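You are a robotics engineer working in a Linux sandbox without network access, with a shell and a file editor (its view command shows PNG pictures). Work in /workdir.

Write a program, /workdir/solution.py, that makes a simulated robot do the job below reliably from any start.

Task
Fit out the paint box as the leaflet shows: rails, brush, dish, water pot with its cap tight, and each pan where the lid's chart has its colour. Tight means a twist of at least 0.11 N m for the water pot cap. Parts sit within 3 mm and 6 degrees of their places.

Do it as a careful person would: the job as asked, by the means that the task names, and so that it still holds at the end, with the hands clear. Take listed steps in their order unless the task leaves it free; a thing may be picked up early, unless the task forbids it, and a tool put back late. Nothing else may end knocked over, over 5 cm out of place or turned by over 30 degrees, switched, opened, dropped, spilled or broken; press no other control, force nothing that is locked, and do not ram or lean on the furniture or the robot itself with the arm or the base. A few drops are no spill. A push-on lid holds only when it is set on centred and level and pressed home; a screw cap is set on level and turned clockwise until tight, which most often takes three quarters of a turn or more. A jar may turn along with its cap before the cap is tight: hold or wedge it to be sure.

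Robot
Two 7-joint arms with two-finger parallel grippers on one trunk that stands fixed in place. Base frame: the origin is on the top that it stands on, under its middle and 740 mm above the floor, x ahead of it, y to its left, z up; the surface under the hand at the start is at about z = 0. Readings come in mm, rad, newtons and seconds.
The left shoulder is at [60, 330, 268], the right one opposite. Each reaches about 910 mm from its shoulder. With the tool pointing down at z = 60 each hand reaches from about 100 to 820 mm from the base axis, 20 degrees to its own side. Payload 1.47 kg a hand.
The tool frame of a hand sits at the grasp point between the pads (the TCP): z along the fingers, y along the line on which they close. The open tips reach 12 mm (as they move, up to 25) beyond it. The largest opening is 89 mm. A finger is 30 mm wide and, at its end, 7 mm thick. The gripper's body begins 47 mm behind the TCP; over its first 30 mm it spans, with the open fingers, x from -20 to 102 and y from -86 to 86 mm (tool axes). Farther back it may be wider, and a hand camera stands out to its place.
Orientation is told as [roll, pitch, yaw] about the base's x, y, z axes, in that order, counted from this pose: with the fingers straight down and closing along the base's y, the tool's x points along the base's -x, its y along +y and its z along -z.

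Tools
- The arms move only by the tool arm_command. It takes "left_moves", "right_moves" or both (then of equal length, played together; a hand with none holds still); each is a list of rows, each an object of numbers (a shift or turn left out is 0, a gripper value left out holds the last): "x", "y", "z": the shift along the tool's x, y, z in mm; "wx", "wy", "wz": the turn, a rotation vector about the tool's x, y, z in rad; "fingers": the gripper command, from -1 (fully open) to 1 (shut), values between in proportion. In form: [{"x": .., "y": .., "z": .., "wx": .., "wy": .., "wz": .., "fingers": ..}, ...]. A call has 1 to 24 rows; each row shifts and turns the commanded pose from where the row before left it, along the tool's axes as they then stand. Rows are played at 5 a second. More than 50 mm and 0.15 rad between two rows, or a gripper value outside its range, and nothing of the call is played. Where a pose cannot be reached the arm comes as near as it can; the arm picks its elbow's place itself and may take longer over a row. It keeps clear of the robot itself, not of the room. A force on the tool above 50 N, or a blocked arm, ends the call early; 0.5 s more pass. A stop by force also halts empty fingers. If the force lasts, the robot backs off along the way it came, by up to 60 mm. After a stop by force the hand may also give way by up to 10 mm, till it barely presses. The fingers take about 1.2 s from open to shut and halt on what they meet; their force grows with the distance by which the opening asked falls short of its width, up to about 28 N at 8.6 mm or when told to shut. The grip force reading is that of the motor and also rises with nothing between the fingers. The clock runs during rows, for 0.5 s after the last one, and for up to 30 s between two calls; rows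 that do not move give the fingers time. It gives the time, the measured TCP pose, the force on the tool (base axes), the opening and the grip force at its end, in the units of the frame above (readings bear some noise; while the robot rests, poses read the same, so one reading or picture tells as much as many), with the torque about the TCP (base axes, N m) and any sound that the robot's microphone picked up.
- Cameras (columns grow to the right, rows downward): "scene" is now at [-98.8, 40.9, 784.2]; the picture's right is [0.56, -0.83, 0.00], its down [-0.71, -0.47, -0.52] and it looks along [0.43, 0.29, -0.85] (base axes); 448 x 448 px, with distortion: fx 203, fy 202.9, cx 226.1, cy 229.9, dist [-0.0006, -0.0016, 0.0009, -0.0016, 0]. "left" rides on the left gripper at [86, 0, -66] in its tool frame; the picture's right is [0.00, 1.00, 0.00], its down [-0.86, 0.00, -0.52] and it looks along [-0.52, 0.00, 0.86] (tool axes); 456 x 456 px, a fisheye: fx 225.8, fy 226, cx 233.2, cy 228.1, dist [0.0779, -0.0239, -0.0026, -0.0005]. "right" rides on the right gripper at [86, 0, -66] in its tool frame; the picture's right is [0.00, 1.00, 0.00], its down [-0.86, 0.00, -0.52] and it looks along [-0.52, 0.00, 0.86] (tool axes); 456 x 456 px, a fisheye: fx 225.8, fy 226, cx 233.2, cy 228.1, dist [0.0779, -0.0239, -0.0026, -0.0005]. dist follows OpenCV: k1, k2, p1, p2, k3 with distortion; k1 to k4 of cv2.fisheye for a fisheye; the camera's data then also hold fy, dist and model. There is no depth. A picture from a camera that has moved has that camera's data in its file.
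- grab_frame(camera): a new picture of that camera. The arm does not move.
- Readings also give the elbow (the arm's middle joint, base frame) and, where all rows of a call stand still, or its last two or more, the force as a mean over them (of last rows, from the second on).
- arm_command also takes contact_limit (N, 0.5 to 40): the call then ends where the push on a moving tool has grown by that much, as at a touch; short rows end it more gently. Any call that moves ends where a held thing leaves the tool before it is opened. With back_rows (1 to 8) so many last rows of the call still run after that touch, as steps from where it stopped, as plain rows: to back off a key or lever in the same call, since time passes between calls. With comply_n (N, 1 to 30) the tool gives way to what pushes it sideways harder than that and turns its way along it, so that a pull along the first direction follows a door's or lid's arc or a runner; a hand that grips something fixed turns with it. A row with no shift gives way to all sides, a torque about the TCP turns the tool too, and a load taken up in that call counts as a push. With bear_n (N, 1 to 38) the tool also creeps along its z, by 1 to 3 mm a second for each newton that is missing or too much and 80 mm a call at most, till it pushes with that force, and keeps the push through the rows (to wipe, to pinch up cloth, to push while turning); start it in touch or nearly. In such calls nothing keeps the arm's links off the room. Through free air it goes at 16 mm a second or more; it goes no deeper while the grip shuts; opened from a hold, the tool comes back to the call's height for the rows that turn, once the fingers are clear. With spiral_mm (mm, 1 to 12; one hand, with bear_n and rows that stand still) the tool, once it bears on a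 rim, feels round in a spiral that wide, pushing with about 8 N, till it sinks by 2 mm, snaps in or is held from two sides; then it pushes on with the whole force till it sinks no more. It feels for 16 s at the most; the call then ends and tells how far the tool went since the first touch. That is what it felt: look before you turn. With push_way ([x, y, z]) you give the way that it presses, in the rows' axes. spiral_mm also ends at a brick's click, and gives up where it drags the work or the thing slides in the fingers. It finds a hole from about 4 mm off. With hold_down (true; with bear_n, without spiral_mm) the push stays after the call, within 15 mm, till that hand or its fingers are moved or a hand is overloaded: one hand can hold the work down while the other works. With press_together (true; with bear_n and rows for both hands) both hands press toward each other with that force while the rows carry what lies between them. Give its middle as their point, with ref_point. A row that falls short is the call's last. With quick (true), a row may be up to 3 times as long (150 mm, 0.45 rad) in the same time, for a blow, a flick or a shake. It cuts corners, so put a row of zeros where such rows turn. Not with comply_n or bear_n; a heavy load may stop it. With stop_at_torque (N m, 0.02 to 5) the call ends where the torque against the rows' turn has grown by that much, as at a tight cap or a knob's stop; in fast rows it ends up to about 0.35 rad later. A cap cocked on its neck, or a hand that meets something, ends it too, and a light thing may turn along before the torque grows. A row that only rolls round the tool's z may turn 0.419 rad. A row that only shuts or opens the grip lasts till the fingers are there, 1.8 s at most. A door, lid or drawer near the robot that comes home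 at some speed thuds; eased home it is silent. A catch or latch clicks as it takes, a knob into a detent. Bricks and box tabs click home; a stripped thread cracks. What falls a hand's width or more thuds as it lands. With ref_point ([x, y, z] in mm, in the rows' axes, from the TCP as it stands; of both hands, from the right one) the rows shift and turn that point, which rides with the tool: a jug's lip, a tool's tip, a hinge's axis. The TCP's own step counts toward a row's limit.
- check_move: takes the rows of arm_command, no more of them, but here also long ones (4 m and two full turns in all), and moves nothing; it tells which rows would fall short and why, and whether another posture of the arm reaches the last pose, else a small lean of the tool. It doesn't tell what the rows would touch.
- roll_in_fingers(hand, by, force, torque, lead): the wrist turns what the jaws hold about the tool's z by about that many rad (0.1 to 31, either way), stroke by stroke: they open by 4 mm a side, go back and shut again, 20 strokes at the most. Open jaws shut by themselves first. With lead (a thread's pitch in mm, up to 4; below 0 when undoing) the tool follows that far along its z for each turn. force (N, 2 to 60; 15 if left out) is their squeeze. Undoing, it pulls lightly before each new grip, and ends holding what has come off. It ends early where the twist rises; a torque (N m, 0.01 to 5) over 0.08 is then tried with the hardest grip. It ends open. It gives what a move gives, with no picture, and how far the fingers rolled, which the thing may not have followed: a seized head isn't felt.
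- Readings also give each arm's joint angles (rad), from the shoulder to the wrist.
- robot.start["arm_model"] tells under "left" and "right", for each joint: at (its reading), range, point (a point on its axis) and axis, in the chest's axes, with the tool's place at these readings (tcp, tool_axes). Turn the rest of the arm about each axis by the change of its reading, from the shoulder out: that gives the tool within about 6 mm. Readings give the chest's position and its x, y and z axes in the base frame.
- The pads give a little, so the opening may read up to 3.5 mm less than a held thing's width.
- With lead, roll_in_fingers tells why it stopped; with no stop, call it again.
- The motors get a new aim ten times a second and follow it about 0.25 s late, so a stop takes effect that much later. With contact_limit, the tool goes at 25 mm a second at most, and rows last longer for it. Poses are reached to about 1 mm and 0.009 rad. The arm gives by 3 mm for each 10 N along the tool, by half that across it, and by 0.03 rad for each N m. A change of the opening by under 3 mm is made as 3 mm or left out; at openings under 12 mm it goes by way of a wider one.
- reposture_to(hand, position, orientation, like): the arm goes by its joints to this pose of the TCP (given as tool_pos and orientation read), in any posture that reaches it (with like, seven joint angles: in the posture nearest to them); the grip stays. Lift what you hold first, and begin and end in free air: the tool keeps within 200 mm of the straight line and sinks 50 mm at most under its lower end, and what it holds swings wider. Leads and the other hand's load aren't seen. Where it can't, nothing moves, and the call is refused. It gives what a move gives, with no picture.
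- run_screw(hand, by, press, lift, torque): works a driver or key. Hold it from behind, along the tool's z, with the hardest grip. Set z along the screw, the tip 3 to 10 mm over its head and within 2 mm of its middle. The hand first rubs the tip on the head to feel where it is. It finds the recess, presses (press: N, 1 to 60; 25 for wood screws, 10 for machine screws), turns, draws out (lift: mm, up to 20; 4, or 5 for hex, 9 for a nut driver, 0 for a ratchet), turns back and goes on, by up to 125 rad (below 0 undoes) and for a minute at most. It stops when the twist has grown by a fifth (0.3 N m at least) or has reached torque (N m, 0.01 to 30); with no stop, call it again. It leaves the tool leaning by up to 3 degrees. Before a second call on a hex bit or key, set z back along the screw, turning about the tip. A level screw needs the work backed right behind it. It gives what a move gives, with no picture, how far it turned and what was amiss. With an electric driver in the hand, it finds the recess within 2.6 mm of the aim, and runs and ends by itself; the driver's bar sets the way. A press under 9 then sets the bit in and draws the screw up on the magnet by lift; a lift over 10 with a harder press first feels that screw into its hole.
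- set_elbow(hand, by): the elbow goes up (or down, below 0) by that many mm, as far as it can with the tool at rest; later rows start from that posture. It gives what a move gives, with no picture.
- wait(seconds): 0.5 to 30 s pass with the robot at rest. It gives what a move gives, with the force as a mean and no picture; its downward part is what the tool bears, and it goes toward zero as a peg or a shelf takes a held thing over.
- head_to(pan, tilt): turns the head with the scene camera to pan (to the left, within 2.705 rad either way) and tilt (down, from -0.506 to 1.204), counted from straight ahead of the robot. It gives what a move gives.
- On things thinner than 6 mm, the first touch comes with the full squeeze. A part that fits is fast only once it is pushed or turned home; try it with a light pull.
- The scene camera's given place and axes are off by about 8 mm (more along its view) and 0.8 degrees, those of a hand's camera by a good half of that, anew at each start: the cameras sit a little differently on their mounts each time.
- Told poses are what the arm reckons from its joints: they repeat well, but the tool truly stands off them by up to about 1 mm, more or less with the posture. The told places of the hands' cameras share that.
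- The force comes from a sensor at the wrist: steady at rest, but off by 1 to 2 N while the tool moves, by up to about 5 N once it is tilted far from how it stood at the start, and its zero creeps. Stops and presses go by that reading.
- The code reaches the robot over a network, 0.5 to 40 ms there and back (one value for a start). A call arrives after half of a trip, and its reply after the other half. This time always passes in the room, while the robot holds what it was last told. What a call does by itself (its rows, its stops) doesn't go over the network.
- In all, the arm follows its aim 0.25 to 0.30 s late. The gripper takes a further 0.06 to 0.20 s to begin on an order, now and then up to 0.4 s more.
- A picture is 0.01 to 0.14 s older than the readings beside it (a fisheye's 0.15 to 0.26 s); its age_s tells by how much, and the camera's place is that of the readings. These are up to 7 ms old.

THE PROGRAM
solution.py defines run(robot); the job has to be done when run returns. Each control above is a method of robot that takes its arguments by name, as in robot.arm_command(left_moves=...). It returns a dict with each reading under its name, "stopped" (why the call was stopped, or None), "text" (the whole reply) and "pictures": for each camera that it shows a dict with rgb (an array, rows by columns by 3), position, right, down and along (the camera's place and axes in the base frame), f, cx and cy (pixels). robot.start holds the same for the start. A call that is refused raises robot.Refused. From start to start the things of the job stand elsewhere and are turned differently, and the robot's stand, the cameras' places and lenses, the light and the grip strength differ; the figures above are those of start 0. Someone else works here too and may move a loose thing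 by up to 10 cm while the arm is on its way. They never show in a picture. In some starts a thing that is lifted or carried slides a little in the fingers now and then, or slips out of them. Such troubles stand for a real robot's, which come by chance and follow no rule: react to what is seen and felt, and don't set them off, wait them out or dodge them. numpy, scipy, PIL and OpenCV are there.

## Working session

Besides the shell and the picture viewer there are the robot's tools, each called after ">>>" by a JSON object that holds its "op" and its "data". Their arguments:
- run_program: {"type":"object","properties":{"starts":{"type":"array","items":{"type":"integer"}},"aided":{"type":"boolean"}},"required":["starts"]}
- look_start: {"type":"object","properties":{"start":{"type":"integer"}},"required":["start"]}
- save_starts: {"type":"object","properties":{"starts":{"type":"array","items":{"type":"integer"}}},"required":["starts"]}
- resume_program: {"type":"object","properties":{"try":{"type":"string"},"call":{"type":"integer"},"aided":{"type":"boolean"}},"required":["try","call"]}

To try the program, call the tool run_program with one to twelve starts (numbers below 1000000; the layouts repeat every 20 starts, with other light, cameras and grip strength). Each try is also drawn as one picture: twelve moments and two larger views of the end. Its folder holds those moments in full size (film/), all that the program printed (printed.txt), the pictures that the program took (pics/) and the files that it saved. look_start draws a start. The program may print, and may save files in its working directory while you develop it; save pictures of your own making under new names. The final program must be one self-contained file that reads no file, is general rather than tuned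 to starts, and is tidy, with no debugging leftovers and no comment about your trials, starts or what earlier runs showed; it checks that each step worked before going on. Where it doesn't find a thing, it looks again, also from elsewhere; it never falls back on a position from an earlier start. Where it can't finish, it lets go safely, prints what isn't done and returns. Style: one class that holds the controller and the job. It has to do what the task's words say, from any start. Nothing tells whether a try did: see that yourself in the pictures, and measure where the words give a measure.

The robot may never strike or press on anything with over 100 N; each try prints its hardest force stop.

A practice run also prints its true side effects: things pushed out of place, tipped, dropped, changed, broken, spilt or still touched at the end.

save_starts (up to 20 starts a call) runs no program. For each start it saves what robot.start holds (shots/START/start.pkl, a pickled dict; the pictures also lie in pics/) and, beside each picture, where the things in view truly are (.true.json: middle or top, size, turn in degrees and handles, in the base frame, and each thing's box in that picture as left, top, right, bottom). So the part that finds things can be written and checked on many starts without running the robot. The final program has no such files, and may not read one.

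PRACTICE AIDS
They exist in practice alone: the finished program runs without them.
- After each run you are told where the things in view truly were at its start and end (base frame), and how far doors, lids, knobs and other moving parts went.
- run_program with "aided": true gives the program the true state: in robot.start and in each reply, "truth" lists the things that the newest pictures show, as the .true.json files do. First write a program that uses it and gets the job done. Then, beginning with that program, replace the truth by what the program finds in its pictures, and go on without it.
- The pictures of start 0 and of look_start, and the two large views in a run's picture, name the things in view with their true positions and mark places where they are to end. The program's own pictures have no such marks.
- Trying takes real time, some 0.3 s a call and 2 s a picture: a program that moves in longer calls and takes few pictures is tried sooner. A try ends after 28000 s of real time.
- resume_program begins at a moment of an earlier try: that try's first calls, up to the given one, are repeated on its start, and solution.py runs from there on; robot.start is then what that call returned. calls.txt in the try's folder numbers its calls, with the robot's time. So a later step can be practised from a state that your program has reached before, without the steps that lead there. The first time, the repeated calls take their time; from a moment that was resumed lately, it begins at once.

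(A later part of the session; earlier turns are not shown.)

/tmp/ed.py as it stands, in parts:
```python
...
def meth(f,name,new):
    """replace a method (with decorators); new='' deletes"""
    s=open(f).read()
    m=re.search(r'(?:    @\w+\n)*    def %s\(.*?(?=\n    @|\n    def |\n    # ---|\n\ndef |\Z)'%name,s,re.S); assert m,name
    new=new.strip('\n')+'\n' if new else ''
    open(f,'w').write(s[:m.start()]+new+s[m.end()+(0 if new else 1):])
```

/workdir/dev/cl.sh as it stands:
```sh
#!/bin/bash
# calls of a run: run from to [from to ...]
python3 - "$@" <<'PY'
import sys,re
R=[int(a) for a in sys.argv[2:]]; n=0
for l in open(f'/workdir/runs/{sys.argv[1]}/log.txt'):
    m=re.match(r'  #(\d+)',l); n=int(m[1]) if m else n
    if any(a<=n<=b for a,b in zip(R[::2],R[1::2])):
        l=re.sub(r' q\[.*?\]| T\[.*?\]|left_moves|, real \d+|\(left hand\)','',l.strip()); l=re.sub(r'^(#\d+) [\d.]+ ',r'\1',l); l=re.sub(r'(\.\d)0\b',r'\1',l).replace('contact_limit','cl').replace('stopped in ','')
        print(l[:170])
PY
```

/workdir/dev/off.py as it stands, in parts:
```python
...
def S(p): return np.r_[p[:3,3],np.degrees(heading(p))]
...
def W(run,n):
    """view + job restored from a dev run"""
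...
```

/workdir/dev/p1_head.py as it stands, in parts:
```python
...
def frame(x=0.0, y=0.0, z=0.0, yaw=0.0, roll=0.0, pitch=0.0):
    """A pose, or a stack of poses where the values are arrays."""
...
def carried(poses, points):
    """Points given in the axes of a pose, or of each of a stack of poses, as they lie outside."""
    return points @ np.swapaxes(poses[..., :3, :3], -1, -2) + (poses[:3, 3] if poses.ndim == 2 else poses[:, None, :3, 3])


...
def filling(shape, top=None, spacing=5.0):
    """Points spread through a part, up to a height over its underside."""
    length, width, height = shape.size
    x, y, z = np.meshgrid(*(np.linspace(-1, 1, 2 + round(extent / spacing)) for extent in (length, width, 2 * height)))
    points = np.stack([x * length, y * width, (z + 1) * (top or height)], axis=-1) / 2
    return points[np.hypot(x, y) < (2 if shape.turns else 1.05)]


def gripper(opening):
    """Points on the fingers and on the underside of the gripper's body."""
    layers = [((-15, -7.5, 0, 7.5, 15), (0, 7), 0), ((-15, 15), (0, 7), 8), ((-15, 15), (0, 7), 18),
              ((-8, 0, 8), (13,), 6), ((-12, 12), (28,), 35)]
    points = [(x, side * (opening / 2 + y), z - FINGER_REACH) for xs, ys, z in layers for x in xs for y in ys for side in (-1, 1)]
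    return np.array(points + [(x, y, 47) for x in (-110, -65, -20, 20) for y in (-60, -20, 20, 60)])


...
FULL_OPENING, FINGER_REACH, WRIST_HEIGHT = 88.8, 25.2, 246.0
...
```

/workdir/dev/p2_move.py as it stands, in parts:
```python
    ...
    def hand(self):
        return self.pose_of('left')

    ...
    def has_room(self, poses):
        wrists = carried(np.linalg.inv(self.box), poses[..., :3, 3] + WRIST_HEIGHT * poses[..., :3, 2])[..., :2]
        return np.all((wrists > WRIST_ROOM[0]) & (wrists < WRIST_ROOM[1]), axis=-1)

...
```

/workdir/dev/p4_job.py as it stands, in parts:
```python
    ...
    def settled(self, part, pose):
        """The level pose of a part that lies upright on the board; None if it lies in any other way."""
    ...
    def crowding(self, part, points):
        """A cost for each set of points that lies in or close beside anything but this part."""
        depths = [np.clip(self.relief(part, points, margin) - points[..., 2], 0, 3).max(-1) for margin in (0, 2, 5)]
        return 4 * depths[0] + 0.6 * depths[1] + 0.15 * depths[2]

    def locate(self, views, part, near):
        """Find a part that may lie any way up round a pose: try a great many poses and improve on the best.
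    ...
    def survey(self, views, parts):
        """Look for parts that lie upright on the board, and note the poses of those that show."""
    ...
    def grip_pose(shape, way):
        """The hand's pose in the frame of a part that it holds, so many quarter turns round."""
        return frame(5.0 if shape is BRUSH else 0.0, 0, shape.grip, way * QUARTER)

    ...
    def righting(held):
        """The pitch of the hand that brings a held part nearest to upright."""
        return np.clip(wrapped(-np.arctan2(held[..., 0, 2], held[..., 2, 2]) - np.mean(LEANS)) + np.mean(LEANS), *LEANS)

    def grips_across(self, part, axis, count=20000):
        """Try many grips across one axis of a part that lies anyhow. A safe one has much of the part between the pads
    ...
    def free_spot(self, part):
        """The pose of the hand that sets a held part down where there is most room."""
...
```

```bash
cd /workdir/dev; sed -n 331,640p p4_job.py; cat wrap.py; cat x_hard.py
```

```text
    def pick(self, part, grip):
        """Take the part that lies under the hand. Returns how well it shows between the fingers; 0 if it was missed."""
        goal = part.pose @ grip
        self.move(frame(z=24) @ goal, pace=15)
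        self.move(goal, pace=5, contact_limit=4)
        along, _, below = between(self.hand, part.pose)[:3]
        part.held = frame(along, 0, below, -heading(grip))  # the fingers centre and square it
        if self.hand[2, 3] < goal[2, 3] + 2:
            self.set_fingers(self.width(part.shape, grip) - SQUEEZE)
            off, support = self.see_held(self.look(), part)
            if self.holds(part) and off < 6:
                if part.shape is not BRUSH:  # its rests stay behind
                    self.cleared.append(part.pose)
                self.lift()
                if self.holds(part):
                    return max(support, 0.1)
        self.note('MISSED')
        self.let_go(part)
        return 0.0

    @staticmethod
    def righting(held):
        """The pitch of the hand that brings a held part nearest to upright."""
        return np.clip(wrapped(-np.arctan2(held[..., 0, 2], held[..., 2, 2]) - np.mean(LEANS)) + np.mean(LEANS), *LEANS)

    def grips_across(self, part, axis, count=20000):
        """Try many grips across one axis of a part that lies anyhow. A safe one has much of the part between the pads
        and keeps clear of other things; a useful one lets the hand set it down upright. Returns the best of each kind."""
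        random, size = self.random, part.shape.size
        middles = part.pose @ frame(z=size[2] / 2, yaw=random.uniform(0, 0 if part.shape.turns else math.pi, count))
        across = middles[:, :3, axis].T * random.choice([-1, 1], count)
        skew, pitch = random.normal(0, 0.14, count), random.uniform(-0.45, 0.8, count)
        aside, depth = random.uniform(-20, 20, count), random.uniform(-12, 12, count)
        hands = frame(*middles[:, :3, 3].T, np.arctan2(-across[0], across[1]), np.arcsin(across[2] * 0.9999) + skew, pitch)
        hands = hands @ frame(aside, 0, FINGER_REACH - depth)
        helds = np.linalg.inv(hands) @ middles @ frame(z=-size[2] / 2)
        body, fingers = carried(helds, filling(part.shape, part.shape.face)), gripper(size[axis] + 7)
        gripped = np.clip((15 - abs(body[..., 0])) / 3, 0, 1) * np.clip((body[..., 2] + FINGER_REACH) / 3, 0, 1)
        sides = [np.maximum(sign * body[..., 1], 0) ** 2 + 1e-6 for sign in (-1, 1)]
        area = np.min([np.average(gripped, 1, side) for side in sides], axis=0) * np.prod(size) / size[axis]
        swept = carried(hands, np.vstack([fingers, gripper(size[axis])[:20]])) - [0, 0, 1]
        risks = 120 / (area + 1) + self.crowding(part, swept) + (skew / 0.25) ** 2 + (hands[:, 2, 1] / 0.6) ** 4
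        leant = frame(pitch=self.righting(helds))
        fall = carried(leant, body)[..., 2].min(1) - carried(leant, fingers)[..., 2].min(1)
        costs = (risks + 4 * np.arccos((leant @ helds)[:, 2, 2] * 0.995) + np.maximum(fall + 2, 0) / 10
                 + 0.5 * (1 - leant[:, 2, 2]) + 1.5 * (1 - hands[:, 2, 2]) + 50 * ~self.has_room(hands))
        order = np.argsort(costs)
        kinds = np.c_[hands[order, :2, 1] * 1.4, hands[order, :2, 2] * 5].round()
        return [SimpleNamespace(cost=costs[k], risk=risks[k], hand=hands[k], held=helds[k], width=size[axis])
                for k in order[np.unique(kinds, axis=0, return_index=True)[1]]]

    def salvage(self, part):
        """Take up a part that lies askew, overturned or hemmed in, and set it down on the open board."""
        grips = [grip for axis in range(3) if part.shape.size[axis] < 70 for grip in self.grips_across(part, axis)
                 if grip.risk < 3.5 + part.drags]
        grips.sort(key=lambda grip: grip.cost + len(part.misses) * self.random.random())
        grip = next((grip for grip in grips[:40] if self.reaches(grip.hand, grip.width + 7)), None)
        if grip is None or len(part.misses) > 2 * part.drags + 1:
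            self.drag(part)
            return
        self.note('salvage', grip.risk, grip.hand, grip.held)
        side = grip.hand[:3, 1]
        back = np.cross(np.cross(side, [0, 0, 1]), side)  # the way up that stays between the fingers
        above = frame(*25 * back) @ grip.hand
        self.travel(self.level(above), grip.width + 7)
        self.move(self.over(above), rest=1)
        if not self.move(above, grip.hand, pace=4, contact_limit=3):
            self.move(frame(*back) @ self.hand)
        part.held = np.linalg.inv(self.hand) @ grip.hand @ grip.held
        if apart(grip.hand, self.hand) < 6:
            self.set_fingers(grip.width - SQUEEZE)
        if self.holds(part) and self.move(above, pace=5, contact_limit=6):
            self.set_aside(part)
        else:
            self.note('MISSED')
            part.misses.append((part.pose @ frame(z=part.shape.size[2] / 2))[:3, 3])
            self.let_go(part, 7)

    def drag(self, part):
        """Draw a part that no grip can take a little way toward open ground, under the shut fingertips."""
        body = carried(part.pose, filling(part.shape))
        around, middle = np.vstack([body + 10 * corner for corner in CORNERS] + [body] * 4), body.mean(0)
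        steps = np.vstack([circle(length, 0, STEP)[::3, :3] for length in (8, 16, 24)])
        costs = np.clip(self.relief(part, around + steps[:, None]) - around[:, 2], 0, 5).mean(1)
        costs -= np.minimum(np.linalg.norm((middle + steps)[:, :2] - SHOULDER, axis=1), SWING_RADIUS) / 200
        step = steps[np.argmin(costs + 0.1 * part.drags * self.random.random(len(steps)))]
        side = part.pose[:3, np.abs(part.pose[2, :2]).argmin()]
        hands = [frame(*middle, math.atan2(side[1], side[0]) + turn * QUARTER, pitch=pitch) @ frame(z=FINGER_REACH)
                 for pitch in (0, -0.3, 0.3) for turn in range(4)]
        hand = next((hand for hand in hands if self.reaches(hand, 0)), None)
        if hand is None:
            raise RuntimeError('out of reach')
        self.travel(self.level(hand))
        self.move(self.over(hand), rest=1)
        if not self.move(frame(z=-8) @ hand, pace=3, contact_limit=2):
            self.move(frame(*step) @ self.hand, pace=2, bear_n=2, contact_limit=4)
        self.note('dragged', hand, step, self.hand)
        self.lose(part, self.hand)
        part.drags += 1
        self.lift()

    def set_aside(self, part):
        """Put a held part down on a free spot of the board, as near to upright as the hand can lean."""
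        pose = None
        for _ in range(3):
            self.lift()
            if not self.holds(part):
                break
            goal = self.free_spot(part)
            if not self.carry(part, goal):
                return
            self.move(self.over(goal), rest=1)
            self.move(frame(z=-20) @ goal, pace=4, contact_limit=2.5)
            if self.hand[2, 3] < goal[2, 3] + 8:
                pose = self.settled(part, self.hand @ part.held)
                break
            self.cleared = [spot for spot in self.cleared if apart(spot, goal @ part.held) > 40]  # it is taken
        self.note('aside', self.hand, self.hand @ part.held)
        self.let_go(part, 6)
        part.pose = pose

    def free_spot(self, part):
        """The pose of the hand that sets a held part down where there is most room."""
        board, options = self.box[2, 3] + BOARD_TOP, []
        for turn in range(4):
            hand = frame(yaw=heading(self.box) + turn * QUARTER, pitch=self.righting(part.held))
            body, fingers = carried(hand @ part.held, filling(part.shape)), carried(hand, gripper(self.opening + 6))
            around = np.vstack([body + 18 * corner for corner in CORNERS] + [body])
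            around[:, 2] = min(body[:, 2].min(), fingers[:, 2].min())
            for doubt, spot in [(0, spot) for spot in self.cleared] + [(2, self.hand)]:
                place = frame(*np.r_[spot[:2, 3], board] - around.mean(0))
                cost = doubt + self.crowding(part, carried(place, body)) + self.crowding(part, carried(place, fingers))
                cost += self.crowding(part, carried(place, around)) / 5 + abs(between(self.box, spot)[1] + 100) / 100
                cost += abs(self.wound(place @ hand) - self.wound(self.hand)) / 10 + apart(self.hand, spot) / 1000
                options.append((cost, place @ hand))
        options.sort(key=lambda option: option[0])
        below = self.level(self.hand, BOARD_TOP + part.shape.grip)
        return next((goal for _, goal in options if self.reaches(goal)), below)

    def carry(self, part, goal):
        """Carry a part till it is over a goal; False if it slipped out on the way."""
        way = self.route(self.hand, self.level(goal))
        self.move(*way, rest=2)
        if self.holds(part):
            return True
        reached = np.argmin([apart(self.hand, pose) for pose in way])
        dropped = way[max(reached - 2, 0)] @ part.held  # the hand stops late
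        self.note('LOST', dropped)
        self.let_go(part)
        self.lose(part, dropped)
        return False

    def feel_in(self, goal, part):
        """Lower the hand to a goal; where the part lands on the edge of its seat, circle lightly till it sinks."""
        depth = part.shape.depth
        self.move(frame(z=depth + 8) @ goal, pace=12, rest=1)
        self.move(frame(z=depth + 5) @ goal, frame(z=-1.5) @ goal, pace=2.5, contact_limit=3)
        self.bear(4)
        radii = np.sqrt(np.arange(1, 121) * 0.1)
        circling = [frame(r * math.cos(r * 9), r * math.sin(r * 9)) @ goal @ frame(yaw=0.008 * math.sin(index))
                    for index, r in enumerate(radii)]
        blocked = 0
        for first in range(0, len(circling), 12):
            above = self.hand[2, 3] - goal[2, 3]
            if above < depth / 2 or above > depth + 3 or blocked == 3 or not self.holds(part):
                break
            poses = [frame(z=above) @ pose for pose in circling[first:first + 12]]
            blocked = 0 if self.move(*poses, pace=1.0, bear_n=4, contact_limit=5) else blocked + 1
            if blocked:
                self.bear(4)
        if self.hand[2, 3] < goal[2, 3] + depth:
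            self.bear(7)
        self.note('felt', between(goal, self.hand))
        return self.hand[2, 3] < goal[2, 3] + depth / 2

    def put(self, part, shown):
        """Carry a part to its seat and set it in; False if it slid on the way or was not felt to sink home."""
        seat = part.seat @ frame(z=CAP_LOOSE - CAP_TIGHT if part.shape is CAP else 0)
        for _ in range(3):
            if not self.carry(part, self.box @ seat @ np.linalg.inv(part.held)):
                return False
            view = self.look()
            if self.see_box(view):
                slid, support = self.see_held(view, part)
                if slid > 2 or support < 0.55 * shown:
                    self.note('SLID')
                    return False
                aim = frame(*self.random.normal(0, 0.8 * (part.jams > 1), 2)) @ self.box @ seat
                sunk = self.feel_in(aim @ np.linalg.inv(part.held), part) and self.holds(part)
                part.jams += not sunk
                return sunk
            self.regain_box()
        raise RuntimeError('its place could not be seen')

    def screw_cap(self):
        """Turn the cap, which is held on the neck, until it is tight; a cap that binds too soon is backed off."""
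        turned, tight = 22 * 0.13, not self.play([{'wz': 0.13}] * 22, bear_n=5, stop_at_torque=0.15)
        for _ in range(3):
            if not tight:
                self.reading = self.robot.roll_in_fingers(hand='left', by=9, torque=CAP_TWIST, lead=THREAD_LEAD)
                turned += self.reading['fingers rolled']
                tight = 'rose to the torque' in self.reading['text']
        self.note('screwed', turned, tight)
        if tight and turned < 3 * QUARTER:
            self.reading = self.robot.roll_in_fingers(hand='left', by=-turned - 0.5)
            return False
        return tight

    def sits(self, view, part):
        """Whether a picture shows the part in its seat."""
        seat = self.box @ part.seat
        pose, sureness = self.rate(view, part, seat, 4)
        self.note('sits', between(seat, pose), sureness, part.name)
        return sureness > 0.3 and apart(seat, pose) < 2.4 and abs(between(seat, pose)[5]) < 0.08

    def check_seat(self, part):
        """Look at a part's seat from close by, from up to three places; True if it shows the part in place."""
        for step in (frame(), frame(35, 0, 10), frame(0, 25, 10)):
            self.move(self.hand @ step, rest=1)
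            view = self.look()
            self.see_box(view)
            if self.sits(view, part):
                return True
        return False

    def install(self, part):
        """Bring a part to its seat, starting afresh whenever a step does not work out."""
        self.note('=====', part.name, part.pose, part.colour)
        if part.base is not None and not part.base.seated:
            raise RuntimeError(f'the {part.base.name} is not in')
        for attempt in range(16):
            if attempt and self.reading['clock'] > PATIENCE:
                break
            if self.cap_tight and (part.shape is POT or part.shape is CAP):
                raise RuntimeError('the cap is tight, but the pot is not seen to sit right')
            if part.pose is None:
                self.find(part)
            self.centre_arm()
            grip = self.choose_grip(part)
            if grip is None:
                self.salvage(part)
                continue
            shown = self.approach(part, grip) and self.pick(part, grip)
            if shown and self.put(part, shown):
                if part.shape is CAP:
                    self.cap_tight = self.screw_cap()
                self.let_go(part)
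                if (part.shape is not CAP or self.cap_tight) and self.check_seat(part):
                    part.seated, part.pose = True, self.box @ part.seat
                    return
            elif part.held is not None:
                self.set_aside(part)
        raise RuntimeError('it would not go in')

    def inspect(self):
        """Look over the box for anything that has left its seat again. What carries a seated part is seated too."""
        self.regain_box()
        views = self.look_from(TRAY_STANDS)
        for view in views:
            self.see_box(view)
        for part in self.parts[::-1]:
            laden = any(other.base is part and other.seated for other in self.parts)
            if part.seated and not laden and not any(self.sits(view, part) for view in views):
                self.travel(self.level(part.pose @ self.grip_pose(part.shape, part.ways[0])))
                if not self.check_seat(part):
                    part.seated, part.trouble = False, 'it has left its place'
                    self.lose(part, part.pose)

    def fit_out(self):
        """Install the parts in the leaflet's order, and go over those that need it again."""
        for _ in range(3):
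            for part in self.parts:
                try:
                    if not part.seated:
                        self.install(part)
                except (RuntimeError, self.robot.Refused) as trouble:
                    part.trouble = str(trouble)
                    self.note('TROUBLE', trouble)
                    if part.held is not None:
                        self.set_aside(part)
            self.inspect()
            if all(part.seated for part in self.parts) or self.reading['clock'] > PATIENCE:
                return

    def run(self):
        try:
            self.get_ready()
            self.study_box()
            self.fit_out()
        except (RuntimeError, self.robot.Refused) as trouble:
            print(f'Stopped: {trouble}.')
        if self.box is not None:
            self.lift()
            self.move(self.level(self.hand, 200), opening=FULL_OPENING)
        missing = [f'{part.name} ({part.trouble})' for part in self.parts if not part.seated]
        if missing or not self.parts:
            print('Not done:', ', '.join(missing) or 'all of the job')
        else:
            print('The paint box is fitted out and the cap is tight.')


def run(robot):
    PaintBoxJob(robot).run()


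# ---- development wrapper
import pickle, time
_T0, LIMIT = time.time(), 2100


def _fmt(a):
    if isinstance(a, np.ndarray) and a.shape == (4, 4):
        return '<%.1f %.1f %.1f %.1f%s>' % (*a[:3, 3], math.degrees(heading(a)), '' if a[2, 2] > .9998 else ' tilt %.0f' % math.degrees(math.acos(max(-1, a[2, 2]))))
    if isinstance(a, np.ndarray) and a.shape == (6,):
        return '(%.1f %.1f %.1f | %.1f %.1f %.1f)' % (*a[:3], *np.degrees(a[3:]))
    if isinstance(a, (list, tuple, np.ndarray)):
        return '[' + ' '.join(map(_fmt, a)) + ']'
    return '%.2f' % a if isinstance(a, (float, np.floating)) else str(a)


class Spy:
    def __init__(self, robot, log):
        self.r, self.log, self.start, self.Refused, self.n, self.truth = robot, log, robot.start, robot.Refused, 0, None

    def __getattr__(self, name):
        def call(**k):
            self.n += 1
            if time.time() - _T0 > LIMIT:
                raise SystemExit('dev time limit')
            try:
                r = getattr(self.r, name)(**k)
            except self.Refused as e:
                print(f'  #{self.n} {name} REFUSED {e}', file=self.log)
                raise
            o = ' '.join(f'{a}={len(b) if "moves" in a else _fmt(b)}' for a, b in k.items() if a not in ('hand', 'like', 'orientation', 'position'))
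            if 'left_tool_pos' in r:
                s = ' '.join(t + _fmt(r['left_' + a]) for t, a in (('', 'tool_pos'), ('', 'orientation'), ('F', 'contact_force'), ('T', 'ft_torque'), ('op', 'opening'), ('q', 'joint angles')))
                known = ('clock', '_tool_pos', '_orientation', '_contact_force', '_ft_torque', '_opening', '_finger_force', '_joint angles', '_elbow', 'chest', 'head pan', 'joints allow', 'mean force', 'stops so far')
                s += ' ' + ' '.join(l for l in r['text'].split('\n') if not any(w in l.split(':')[0] for w in known)).replace("the force on the tool changed by as much as was asked; the commanded pose now lies on the row's line, as far along as the tool got", 'touch')
                print(f'  #{self.n} {r["clock"]} {name.replace("arm_command", "")} {o} {s}', file=self.log)
            elif name == 'check_move':
                print(f'  #{self.n} check {r["text"][:200]!r}', file=self.log)
            elif name == 'grab_frame':
                self.truth = r.get('truth')
            return r
        return call


class Dev(PaintBoxJob):
    def __init__(self, robot):
        self.log = open('log.txt', 'w', buffering=1)
        super().__init__(Spy(robot, self.log))

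    def note(self, *a):
        print(*map(_fmt, a), file=self.log)

    def state(self):
        shapes = {id(globals()[n]): n for n in ('RAIL', 'BRUSH', 'PAN', 'DISH', 'POT', 'CAP')}
        s = {k: v for k, v in vars(self).items() if k not in ('robot', 'log', 'reading', 'parts', 'dbg')}
        s['parts'] = [dict(vars(p), shape=shapes[id(p.shape)]) for p in self.parts]
        return s

    def restore(self, s):
        vars(self).update(s)
        self.parts = [SimpleNamespace(**dict(dict(drags=0, jams=0), **dict(p, shape=globals()[p['shape']]))) for p in s['parts']]

    def look(self):
        v = super().look()
        pickle.dump(dict(vars(v), image=v.image.astype(np.uint8), truth=self.robot.truth, state=self.state()), open(f'v{self.robot.n}.pkl', 'wb'))
        near = sorted(self.robot.truth or [], key=lambda t: np.linalg.norm(self.hand[:3, 3] - [0, 0, 25] - t['centre']))[:1]
        self.note(f'  #{self.robot.n} look, real {time.time() - _T0:.0f}', *[(t['name'], carried(np.linalg.inv(self.hand), np.array(t['centre'])), t['centre'], t.get('yaw'), t.get('tilt')) for t in near])
        return v


def run(robot):
    Dev(robot).run()


def drop(j, part, x, y, yaw=0, height=TRAVEL, pitch=0.0):
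    for _ in range(3):
        if part.pose is None: j.find(part)
        j.centre_arm()
        g = j.choose_grip(part)
        if g is not None and j.approach(part, g) and j.pick(part, g):
            break
    else:
        return
    at = j.box @ frame(x, y, height, yaw - heading(part.held), pitch=pitch)
    if not j.carry(part, at): return
    j.move(j.over(at))
    j.move(at, pace=4, contact_limit=2)
    j.lose(part, j.hand @ part.held); part.held = None
    j.set_fingers(j.opening + (25 if height == TRAVEL else 4)); j.lift()


def run(robot):
    j = Dev(robot)
    j.get_ready(); j.study_box()
    P = j.parts
    if abs(sum(robot.start['left_tool_pos']) - 1066.5) < 1:
        first = P[:2]
        plan = [(13, -79.5, 31, 0, 50), (14, -106, -29), (15, -97, -27), (8, -42, 52), (9, -112, 50), (10, -45, -3)]
    else:
        first = P[:3]
        plan = [(3, 372, -60, 0, 40, -0.33), (4, 20, -58, QUARTER), (5, 0, 57, QUARTER), (6, 40, -8, QUARTER), (7, 104, -50), (8, 35, 2)]
    for p in first:
        j.install(p)
    for k, *how in plan:
        j.note('=====', 'drop', P[k].name)
        try:
            drop(j, P[k], *how)
            j.install(P[k])
        except RuntimeError as e:
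            j.note('TROUBLE', e)
    j.lift()
```

```bash
cd /workdir/dev; sed -i 's/min(h for h in H if h>.45),min(G),max(Z)/min([h for h in H if h>.45] or [0]),min(G or [0]),max(Z or [0])/' ev.sh; ./ev.sh 025_start6; ./cl.sh 025_start5 44 60; tail -n 8 ../runs/025_start5*/log.txt | cut -c1-200; ls ../runs/025_start5*
```

```text
## 025_start6 487 calls; F (8, 88) hover>0.76 held>0.69 felt<0.9 sits>0.60,<1.4 final(1)>0.00,<0.0
   #92 drop pan 1 backR: h0.97 g0.1/0.92
   #108 pan 1 backR None: #121 located 0.52 <289 776 9 -112 t2> #126 salvage 1.59 <287 771 39 -112 t23> <6 0 -29 0 t22> #136 aside <327 624 39 -90 t22> <328 629 9 -90 t1> h0.99 g0.2/0.94 g0.3/0.70 f(-0.2,-0.0,-0.4) s(-0.3,-0.3)0.82
   #158 drop pan 2 backR: h0.80 g0.2/0.72
   #172 pan 2 backR None: #184 located 0.51 <290 407 26 -0 t46> #187 salvage 2.54 <278 408 55 -0 t9> <16 0 -26 0 t54> #197 aside <327 160 39 90 t54> <327 148 9 88 t2> h0.79 g0.4/0.89 g-0.0/0.95 f(0.6,-0.9,-0.3) s(1.2,0.7)0.60
   #225 drop pan 3 backR: h0.98 g-0.2/1.00
   #239 pan 3 backR None: #252 located 0.35 <162 389 32 1 t109> #255 salvage 2.20 <181 388 55 -178 t19> <10 -0 -28 179 t91> #265 aside <326 170 36 89 t60> <327 151 14 -92 t31> #280 located 0.46 <326 149 9 83 t5> h0.81 g-0.6/0.97 g-0.3/0.69 f(0.4,-0.8,-0.0) s(0.5,-0.9)0.98
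   #300 drop pan 4 backR: h0.99 g-0.4/0.91
   #314 pan 4 backR None: #326 located 0.45 <236 429 44 -169 t92> #329 salvage 1.14 <255 435 63 -169 t23> <11 0 -24 1 t70> #340 aside <328 611 34 -90 t60> <328 627 12 -85 t10> h0.96 g0.1/0.77 g-0.3/0.69 f(0.1,0.3,0.9) s(0.5,-0.5)0.97
   #363 drop pan 5 backR: h0.76 g-0.3/0.83
   #377 pan 5 backR None: #389 located 0.45 <277 495 29 -86 t19> #392 salvage 1.15 <268 486 57 -175 t15> <-8 -0 -29 89 t4> #402 aside <320 628 39 179> <329 629 9 -90 t4> h0.77 g-0.5/0.86 g0.3/0.69 f(0.3,-1.0,-0.6) s(0.3,-0.5)0.66
   #424 drop pan 1 frontR: h0.99 g0.0/0.94
   #438 pan 1 frontR None: #451 located 0.48 <200 422 27 -128 t3> #454 salvage 1.09 <195 426 56 141 t13> <-13 0 -26 90 t12> #464 aside <321 628 37 179 t12> <328 628 9 -90 t3> h0.99 g-0.9/1.00 g0.0/1.00 f(0.5,-0.8,-0.5) s(0.8,-0.8)0.94
#44 look [red travel brush [0.73 18.4 -86.91] [400.0 630.0 23.0] -90.0 0]
#45 =5 [282.5 629.9 113.0] [0.0 0.01 -1.57] F[0.2 0.2 0.1] op88.8
#46 look [blue paint pan [-19.42 -27.76 -98.06] [255.0 650.0 15.0] -90.0 0]
#47 =6 [282.4 511.0 113.4] [-0.0 -0.01 -1.57] F[0.6 0.0 0.1] op88.8
#48 look [yellow paint pan [-79.6 -27.46 -97.9] [255.0 590.0 15.0] -90.0 0]
#49 =24 [334.4 510.5 113.4] [-0.0 -0.0 1.5] F[0.5 -0.1 0.5] op88.8
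#50 =24 [382.9 510.7 113.5] [0.0 -0.0 -1.57] F[0.3 0.0 0.3] op88.8
#51 =1 [382.8 510.7 113.4] [0.0 -0.0 -1.57] F[0.4 0.1 0.3] op88.8
#52 look [red travel brush [-119.48 17.0 -90.2] [400.0 630.0 23.0] -90.0 0]
located 0.5 <365.9 688.7 9.0 -88.6>
#53 =24 [299.4 330.2 110.6] [-0.0 -0.01 1.57] F[0.2 0.2 0.4] op88.8
#54 check 'every row is in reach'
#55 check 'every row is in reach'
  #49 110.5  left_moves=24 [334.40 510.50 113.40] [-0.00 -0.00 1.50] F[0.50 -0.10 0.50] T[0.01 0.08 0.00] op88.80 q[0.46 0.43 -1.28 2.21 -2.59 -0.88 0.33] 
  #50 115.9  left_moves=24 [382.90 510.70 113.50] [0.00 -0.00 -1.57] F[0.30 0.00 0.30] T[0.00 0.04 0.00] op88.80 q[-0.14 0.34 -0.45 2.00 -2.95 -0.85 -2.28] 
  #51 116.7  left_moves=1 [382.80 510.70 113.40] [0.00 -0.00 -1.57] F[0.40 0.10 0.30] T[-0.01 0.06 0.00] op88.80 q[-0.14 0.34 -0.45 2.00 -2.95 -0.85 -2.27] 
  #52 look, real 162 [red travel brush [-119.48 17.00 -90.20] [400.00 630.00 23.00] -90.00 0]
located 0.50 <365.9 688.7 9.0 -88.6>
  #53 147.8  left_moves=24 [299.40 330.20 110.60] [-0.00 -0.01 1.57] F[0.20 0.20 0.40] T[-0.02 0.04 0.00] op88.80 q[1.61 0.47 -1.89 2.55 -2.54 -0.84 0.83] 
  #54 check 'every row is in reach'
  #55 check 'every row is in reach'
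calls.txt
film
film.png
log.txt
pics
printed.txt
solution.py
v11.pkl
v13.pkl
v15.pkl
v17.pkl
v19.pkl
v25.pkl
v27.pkl
v29.pkl
v31.pkl
v37.pkl
v40.pkl
v44.pkl
v46.pkl
v48.pkl
v52.pkl
v9.pkl
```

```bash
cd /workdir/runs; tail -n 4 025_start5*/calls.txt | cut -c1-300; cat 025_start5*/printed.txt | tail -n 20; ls -la --time-style=full-iso 025_start5*/ | head -8; grep -n "real" 025_start6*/log.txt | sed -n 12,24p | cut -c1-60; dmesg 2>/dev/null | tail -n 3
```

```text
52 116.7 s grab_frame
53 147.8 s arm_command
54 147.8 s check_move
55 147.8 s check_move
total 11220
drwxr-xr-x  4 agent agent    4096 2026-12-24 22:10:57.078352464 +0000 .
drwxr-xr-x 36 agent agent    4096 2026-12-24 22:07:02.922341270 +0000 ..
-rw-r--r--  1 agent agent    1197 1970-01-01 00:00:00.000000000 +0000 calls.txt
drwxr-xr-x  2 agent agent    4096 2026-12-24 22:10:57.070352464 +0000 film
-rw-r--r--  1 agent agent 1039244 1970-01-01 00:00:00.000000000 +0000 film.png
-rw-r--r--  1 agent agent    8462 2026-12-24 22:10:39.835007938 +0000 log.txt
drwxr-xr-x  2 agent agent    4096 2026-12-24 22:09:45.725195108 +0000 pics
66:  #41 look, real 132 [pan rail [1.00 1.01 -25.69] [328.00
70:  #44 look, real 141 [pan rail [0.42 0.15 -26.40] [259.00
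81:  #52 look, real 157 [pan rail [-0.22 0.50 -63.50] [258.0
89:  #57 look, real 161 [pan rail [1.47 -1.89 -69.09] [328.0
94:  #61 look, real 167 [pan rail [0.31 0.11 -26.60] [328.00
98:  #64 look, real 176 [pan rail [0.10 0.60 -27.00] [198.00
109:  #72 look, real 192 [pan rail [-0.44 -0.63 -63.10] [199
117:  #77 look, real 199 [red travel brush [-4.49 0.79 -60.2
122:  #81 look, real 204 [red travel brush [-4.25 0.73 -21.2
126:  #84 look, real 213 [red travel brush [-4.60 0.39 -21.9
137:  #92 look, real 228 [red travel brush [-3.55 -0.21 -50.
146:  #98 look, real 235 [purple paint pan [2.48 0.30 -69.19
151:  #102 look, real 243 [purple paint pan [0.62 -0.45 -25.
```

```bash
cd /workdir/dev; cat off.py t_loc.py
```

```text
import sys,glob,pickle,time; sys.path.insert(0,'/workdir/dev')
from geo import load,sheet,zoom,gam,save
exec(''.join(open(f).read() for f in sorted(glob.glob('/workdir/dev/p[0-9]_*.py'))))
np.set_printoptions(precision=2,suppress=True,linewidth=200)
def V(run,n):
    p=load(run,n)
    if not isinstance(p,dict) or 'rgb' not in p:
        p=SimpleNamespace(**p); p.image=p.image.astype(np.float32); return p
    cam=np.eye(4); cam[:3]=np.column_stack([p['right'],p['down'],p['along'],p['position']])
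    t=np.eye(4); t[:3,:3]=Rotation.from_euler('xyz',p['st']['left_orientation']).as_matrix(); t[:3,3]=p['st']['left_tool_pos']
    return SimpleNamespace(image=p['rgb'].astype(np.float32),camera=cam,tool=t@HAND_DOWN,opening=p['st']['left_opening'],dist=p['dist'],centre=np.array([p['cx'],p['cy']]),focal=np.array([p['f'],p['fy']]),truth=p['truth'])
def J():
    j=PaintBoxJob.__new__(PaintBoxJob); j.camera_fix=np.zeros(10); j.white=np.full(3,220.); j.parts=[]; return j
def S(p): return np.r_[p[:3,3],np.degrees(heading(p))]
def draw(j,v,items,c=None,r=60,k=4):
    im=zoom(gam(v.image,.6),k).copy()
    for o,p in items:
        t=j.trace(v,o,p); m=j.misses(v,t)
        for u,e in zip(t.pixels,m): cv2.circle(im,tuple(int(a) for a in np.rint((u+.5)*k-.5)),1,(0,255,0) if abs(e)<.8 else (255,0,0),-1)
    if c is None: return im
    u=np.clip(j.project(v,np.array(c,float)),r,455-r).astype(int)*k
    return im[u[1]-r*k:u[1]+r*k,u[0]-r*k:u[0]+r*k]
PS={'yellow':(255,590),'orange':(190,100),'red':(190,620),'pink':(255,130),'purple':(190,220),'blue':(255,650),'teal':(190,160),'green':(190,560),'brown':(255,190),'black':(190,680)}
TR={n:(PAN,p) for n,p in PS.items()}; TR.update(rail630=(RAIL,(328,630)),rail150=(RAIL,(328,150)),brush=(BRUSH,(400,630)),dish=(DISH,(405,75)),water=(POT,(405,200)),cap=(CAP,(405,140)))
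NAMES=[['purple','pink','red','orange','yellow'],['black','brown','green','teal','blue']]
def z0(n): return 17.2 if n=='brush' else 9.
SEAT={NAMES[r][k]:frame(33.5+SLOTS[k],RAIL_SEATS[r][1],10) for r in range(2) for k in range(5)}
SEAT.update(rail630=frame(*RAIL_SEATS[0]),rail150=frame(*RAIL_SEATS[1]),brush=frame(*BRUSH_SEAT),dish=frame(*DISH_SEAT),water=frame(*POT_SEAT),cap=frame(*POT_SEAT,21))
ORDER=['rail630','rail150','brush']+NAMES[0]+NAMES[1]+['dish','water','cap']
import re,os
def W(run,n):
    """view + job restored from a dev run"""
    p=pickle.load(open(f'/workdir/runs/{run}/v{n}.pkl','rb')); v=SimpleNamespace(**p); v.image=v.image.astype(np.float32)
    j=PaintBoxJob.__new__(PaintBoxJob); s=p['state']; vars(j).update(s)
    j.parts=[SimpleNamespace(**dict(q,shape=globals()[q['shape']])) for q in s['parts']]
    j.note=lambda *a:None; j.random=np.random.default_rng(0); vars(j).setdefault('cleared',[])
    for q in j.parts: vars(q).setdefault('misses',[]); vars(q).setdefault('last',None)
    h=v.tool@HAND_DOWN
    j.reading={'left_tool_pos':h[:3,3],'left_orientation':Rotation.from_matrix(h[:3,:3]).as_euler('xyz'),'left_opening':v.opening}
    return j,v
def events(run):
    """(part name, tag, picture number) from a log"""
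    out=[];part=None;n=None
    for l in open(f'/workdir/runs/{run}/log.txt'):
        m=re.match(r'\s+#(\d+) look',l)
        if m: n=int(m[1])
        elif l.startswith('====='): part=re.split(r' <| None',l[6:])[0]
        elif not l.startswith(' '): out.append((part,l.split()[0],n))
    return out
def pics(run): return sorted(int(re.search(r'v(\d+)',f.split('/')[-1])[1]) for f in glob.glob(f'/workdir/runs/{run}/v*.pkl'))
def crop(j,v,c,r=32,k=4):
    u=np.clip(j.project(v,np.array(c,float)),r,455-r).astype(int)
    return cv2.resize(gam(v.image,.7)[u[1]-r:u[1]+r,u[0]-r:u[0]+r],None,fx=k,fy=k,interpolation=cv2.INTER_CUBIC)
from off import *
def cases():
  out=[]
  for run in ['018_start5','018_start6']:
    L=[l for l in open(f'/workdir/runs/{run}/log.txt') if l.startswith('DROPPED')]
    E=[e for e in events(run) if e[1]=='DROPPED']
    for l,(part,tag,n) in zip(L,E): out.append((run,int(l.split()[1]),eval(l[l.index('{'):]),[n-6,n-4,n-2,n]))
  run='020_start6'; ns=pics(run)
  for n,k,nm in ((738,11,'teal'),(782,11,'teal'),(244,6,'orange'),(110,2,'brush')):
    ms=[m for m in ns if m>=n][:4]; out.append((run,k,[t for t in W(run,ms[2])[1].truth if nm in t['name']][0],ms))
  return out
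def setup(run,k,t,ms):
    j,v=W(run,ms[-1]); views=[W(run,m)[1] for m in ms]
    T={x['name']+str(round(x['centre'][1]/5)):x for w in views for x in w.truth}.values()
    for i,(q,nm) in enumerate(zip(j.parts,ORDER)):
        c=[x for x in T if (nm+' paint' in x['name'] or x['name'].endswith({'water':'water pot'}.get(nm,nm.rstrip('0123456789')))) and np.linalg.norm(np.subtract(x['centre'],t['centre']))>8]
        if i!=k and not q.seated and c: x=c[i%len(c)]; q.pose=frame(*x['centre'],np.radians(x['yaw']))@frame(z=-q.shape.size[2]/2)
    return j,views,j.parts[k]
def test(run,k,t,ms,off=(25,-20)):
    j,views,p=setup(run,k,t,ms); t0=time.time()
    s,pose=j.locate(views,p,frame(*np.add(t['centre'][:2],off),0,QUARTER))
    c=(pose@frame(z=p.shape.size[2]/2))[:3,3]
    sp,tu,f=j.dbg; far=np.linalg.norm(sp-t['centre'],axis=1)>12; flip=~far&(abs(np.degrees(np.arccos(np.clip(tu[:,2,2],-1,1)))-t['tilt'])>50)
    return '%s %d %s t%d->%.0f e%.1f dyaw%.0f s%.2f far %.2f%s flip %.2f %.0fs'%(run[-1],ms[0],t['name'][:6],t['tilt'],np.degrees(np.arccos(pose[2,2])),np.linalg.norm(c-t['centre']),wrapped(np.degrees(np.arctan2(pose[1,0],pose[0,0]))-t['yaw'],180),s,(f*far).max(),(sp[(f*far).argmax()]).round().astype(int) if (f*far).max()>.2 else '',(f*flip).max(),time.time()-t0)
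def _t(c): return test(*c)
def all_(sel=None):
    from multiprocessing import get_context
    cv2.setNumThreads(1); C=cases(); C=[C[i] for i in sel] if sel else C
    with get_context('fork').Pool(2) as P: print('\n'.join(P.map(_t,C,1)))
```

```bash
cd /workdir/dev; cat > /tmp/a.py <<'E'
from off import *
import resource,tracemalloc
def rss(): return resource.getrusage(0).ru_maxrss//1024
run='025_start5'
j,v=W(run,52); views=[W(run,m)[1] for m in (44,46,48,52)]
p=j.parts[0]; print(p.pose,p.last is not None, rss())
tracemalloc.start()
def T(name,f):
    tracemalloc.reset_peak(); t=time.process_time(); r=f(); print(name,'peak MB',tracemalloc.get_traced_memory()[1]>>20,'rss',rss(),'cpu %.1f'%(time.process_time()-t)); return r
s,pose=T('locate',lambda:j.locate(views,p,p.last)); print(s,S(pose))
p.pose=pose
flat=j.settled(p,pose); print(flat is not None)
for way in p.ways:
    g=j.grip_pose(p.shape,way); print(way,[j.crowding(p,carried(flat@frame(yaw=t*math.pi)@g,gripper(45))) for t in (0,1)])
T('grips',lambda:j.grips_across(p,1,2000))
far=[W(run,m)[1] for m in (25,27,29,31)]
T('survey',lambda:j.survey(far,j.parts))
E
python3 - < /tmp/a.py
```

```text
None True 98
locate peak MB 263 rss 401 cpu 28.7
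0.49704033 [365.87 688.66   9.   -88.61]
True
0 [np.float64(14.25), np.float64(14.25)]
2 [np.float64(14.25), np.float64(14.25)]
grips peak MB 400 rss 515 cpu 0.5
survey peak MB 432 rss 553 cpu 26.1
```

```bash
cd /workdir/dev; cat ed.py; cat > /tmp/a.py <<'E'
from ed import *
meth('p4_job.py','grips_across','''    def try_grips(self, part, axis, count=500):
        """Random grips across one axis of a part that lies anyhow: their costs, their risks, the poses of the hand and
        those of the part in it. A safe grip has much of the part between the pads and keeps clear of other things;
        a cheap one also lets the hand set the part down upright."""
        random, size = self.random, part.shape.size
        middles = part.pose @ frame(z=size[2] / 2, yaw=random.uniform(0, 0 if part.shape.turns else math.pi, count))
        across = middles[:, :3, axis].T * random.choice([-1, 1], count)
        skew, pitch = random.normal(0, 0.14, count), random.uniform(-0.45, 0.8, count)
        aside, depth = random.uniform(-1, 1, count) * max(20, size[0] / 4), random.uniform(-12, 12, count)
        hands = frame(*middles[:, :3, 3].T, np.arctan2(-across[0], across[1]), np.arcsin(across[2] * 0.9999) + skew, pitch)
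        hands = hands @ frame(aside, 0, FINGER_REACH - depth)
        helds = np.linalg.inv(hands) @ middles @ frame(z=-size[2] / 2)
        body, fingers = carried(helds, filling(part.shape, part.shape.face)), gripper(size[axis] + 7)
        gripped = np.clip((15 - abs(body[..., 0])) / 3, 0, 1) * np.clip((body[..., 2] + FINGER_REACH) / 3, 0, 1)
        sides = [np.maximum(sign * body[..., 1], 0) ** 2 + 1e-6 for sign in (-1, 1)]
        area = np.min([np.average(gripped, 1, side) for side in sides], axis=0) * np.prod(size) / size[axis]
        swept = carried(hands, np.vstack([fingers, gripper(size[axis])[:20]])) - [0, 0, 1]
        risks = 120 / (area + 1) + self.crowding(part, swept) + (skew / 0.25) ** 2 + (hands[:, 2, 1] / 0.6) ** 4
        leant = frame(pitch=self.righting(helds))
        fall = carried(leant, body)[..., 2].min(1) - carried(leant, fingers)[..., 2].min(1)
        costs = (risks + 4 * np.arccos((leant @ helds)[:, 2, 2] * 0.995) + np.maximum(fall + 2, 0) / 10 + (aside / 60) ** 2
                 + 0.5 * (1 - leant[:, 2, 2]) + 1.5 * (1 - hands[:, 2, 2]) + 50 * ~self.has_room(hands))
        return costs, risks, hands, helds

    def grips_across(self, part, axis):
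        """The cheapest grip across one axis of a part for each way that the hand may point and lean."""
        costs, risks, hands, helds = map(np.concatenate, zip(*(self.try_grips(part, axis) for _ in range(40))))
        order = np.argsort(costs)
        kinds = np.c_[hands[order, :2, 1] * 1.4, hands[order, :2, 2] * 5].round()
        return [SimpleNamespace(cost=costs[k], risk=risks[k], hand=hands[k], held=helds[k], width=part.shape.size[axis])
                for k in order[np.unique(kinds, axis=0, return_index=True)[1]]]
''')
E
python3 - < /tmp/a.py
cat > /tmp/a.py <<'E'
from off import *
import resource,tracemalloc
def rss(): return resource.getrusage(0).ru_maxrss//1024
run='025_start5'
j,v=W(run,52)
p=j.parts[0]; p.pose=frame(365.87,688.66,9,np.radians(-88.6))
tracemalloc.start()
def T(name,f):
    tracemalloc.reset_peak(); t=time.process_time(); r=f(); print(name,'peak MB',tracemalloc.get_traced_memory()[1]>>20,'rss',rss(),'cpu %.1f'%(time.process_time()-t)); return r
G=T('grips',lambda:j.grips_across(p,1)); G.sort(key=lambda g:g.cost)
for g in G[:6]: print('%.2f %.2f'%(g.cost,g.risk),S(g.hand),S(g.held),np.degrees(np.arccos(g.hand[2,2])).round())
p.held=G[0].held; j.reaches=lambda *a:True; j.cleared=[]
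print(S(T('free',lambda:j.free_spot(p))))
for k in (2,13,14,15):
    G=T('grips %d'%k,lambda:j.grips_across(j.parts[k],1)); G.sort(key=lambda g:g.cost); g=G[0]; print('%.2f %.2f'%(g.cost,g.risk),S(g.hand),S(g.held))
E
python3 - < /tmp/a.py
```

```text
import re
def sub(f,a,b,n=1):
    s=open(f).read(); assert s.count(a)>=1,(f,a); assert n!=1 or s.count(a)==1,(f,a,s.count(a)); open(f,'w').write(s.replace(a,b))
def meth(f,name,new):
    """replace a method (with decorators); new='' deletes"""
    s=open(f).read()
    m=re.search(r'(?:    @\w+\n)*    def %s\(.*?(?=\n    @|\n    def |\n    # ---|\n\ndef |\Z)'%name,s,re.S); assert m,name
    new=new.strip('\n')+'\n' if new else ''
    open(f,'w').write(s[:m.start()]+new+s[m.end()+(0 if new else 1):])
grips peak MB 105 rss 208 cpu 3.2
1.15 0.53 [364.93 713.98  37.39 -88.6 ] [ 27.92  -0.11 -25.86  -0.08] 6.0
1.19 0.56 [365.43 715.6   38.63  91.4 ] [ -29.1    -0.07  -27.52 -179.96] 4.0
1.21 0.50 [365.31 715.56  37.47 -88.6 ] [ 30.5    0.03 -24.57   0.04] 8.0
1.34 0.68 [365.03 713.86  40.19  91.4 ] [-30.     0.06 -26.61 179.91] 9.0
1.58 0.73 [365.08 712.33  39.5   91.4 ] [-32.94   0.06 -20.14 179.81] 21.0
1.63 0.83 [365.08 712.19  40.34 -88.6 ] [ 33.22  -0.06 -20.81  -0.18] 21.0
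free peak MB 10 rss 208 cpu 0.1
[382.85 536.04  37.57 -90.12]
grips 2 peak MB 42 rss 208 cpu 1.7
1.52 0.50 [399.89 598.93  41.13  90.98] [ 32.09  -0.01 -23.64  -0.  ]
grips 13 peak MB 57 rss 208 cpu 1.9
0.87 0.46 [404.13  77.9   36.3  -93.03] [  1.15   0.13 -27.43 179.98]
grips 14 peak MB 77 rss 208 cpu 2.4
0.64 0.24 [408.03 200.36  37.4    0.04] [ -3.73   0.13 -28.46  -0.01]
grips 15 peak MB 26 rss 208 cpu 1.4
1.12 0.67 [405.07 140.61  36.04  22.54] [ -2.5   -0.04 -27.06   0.02]
```

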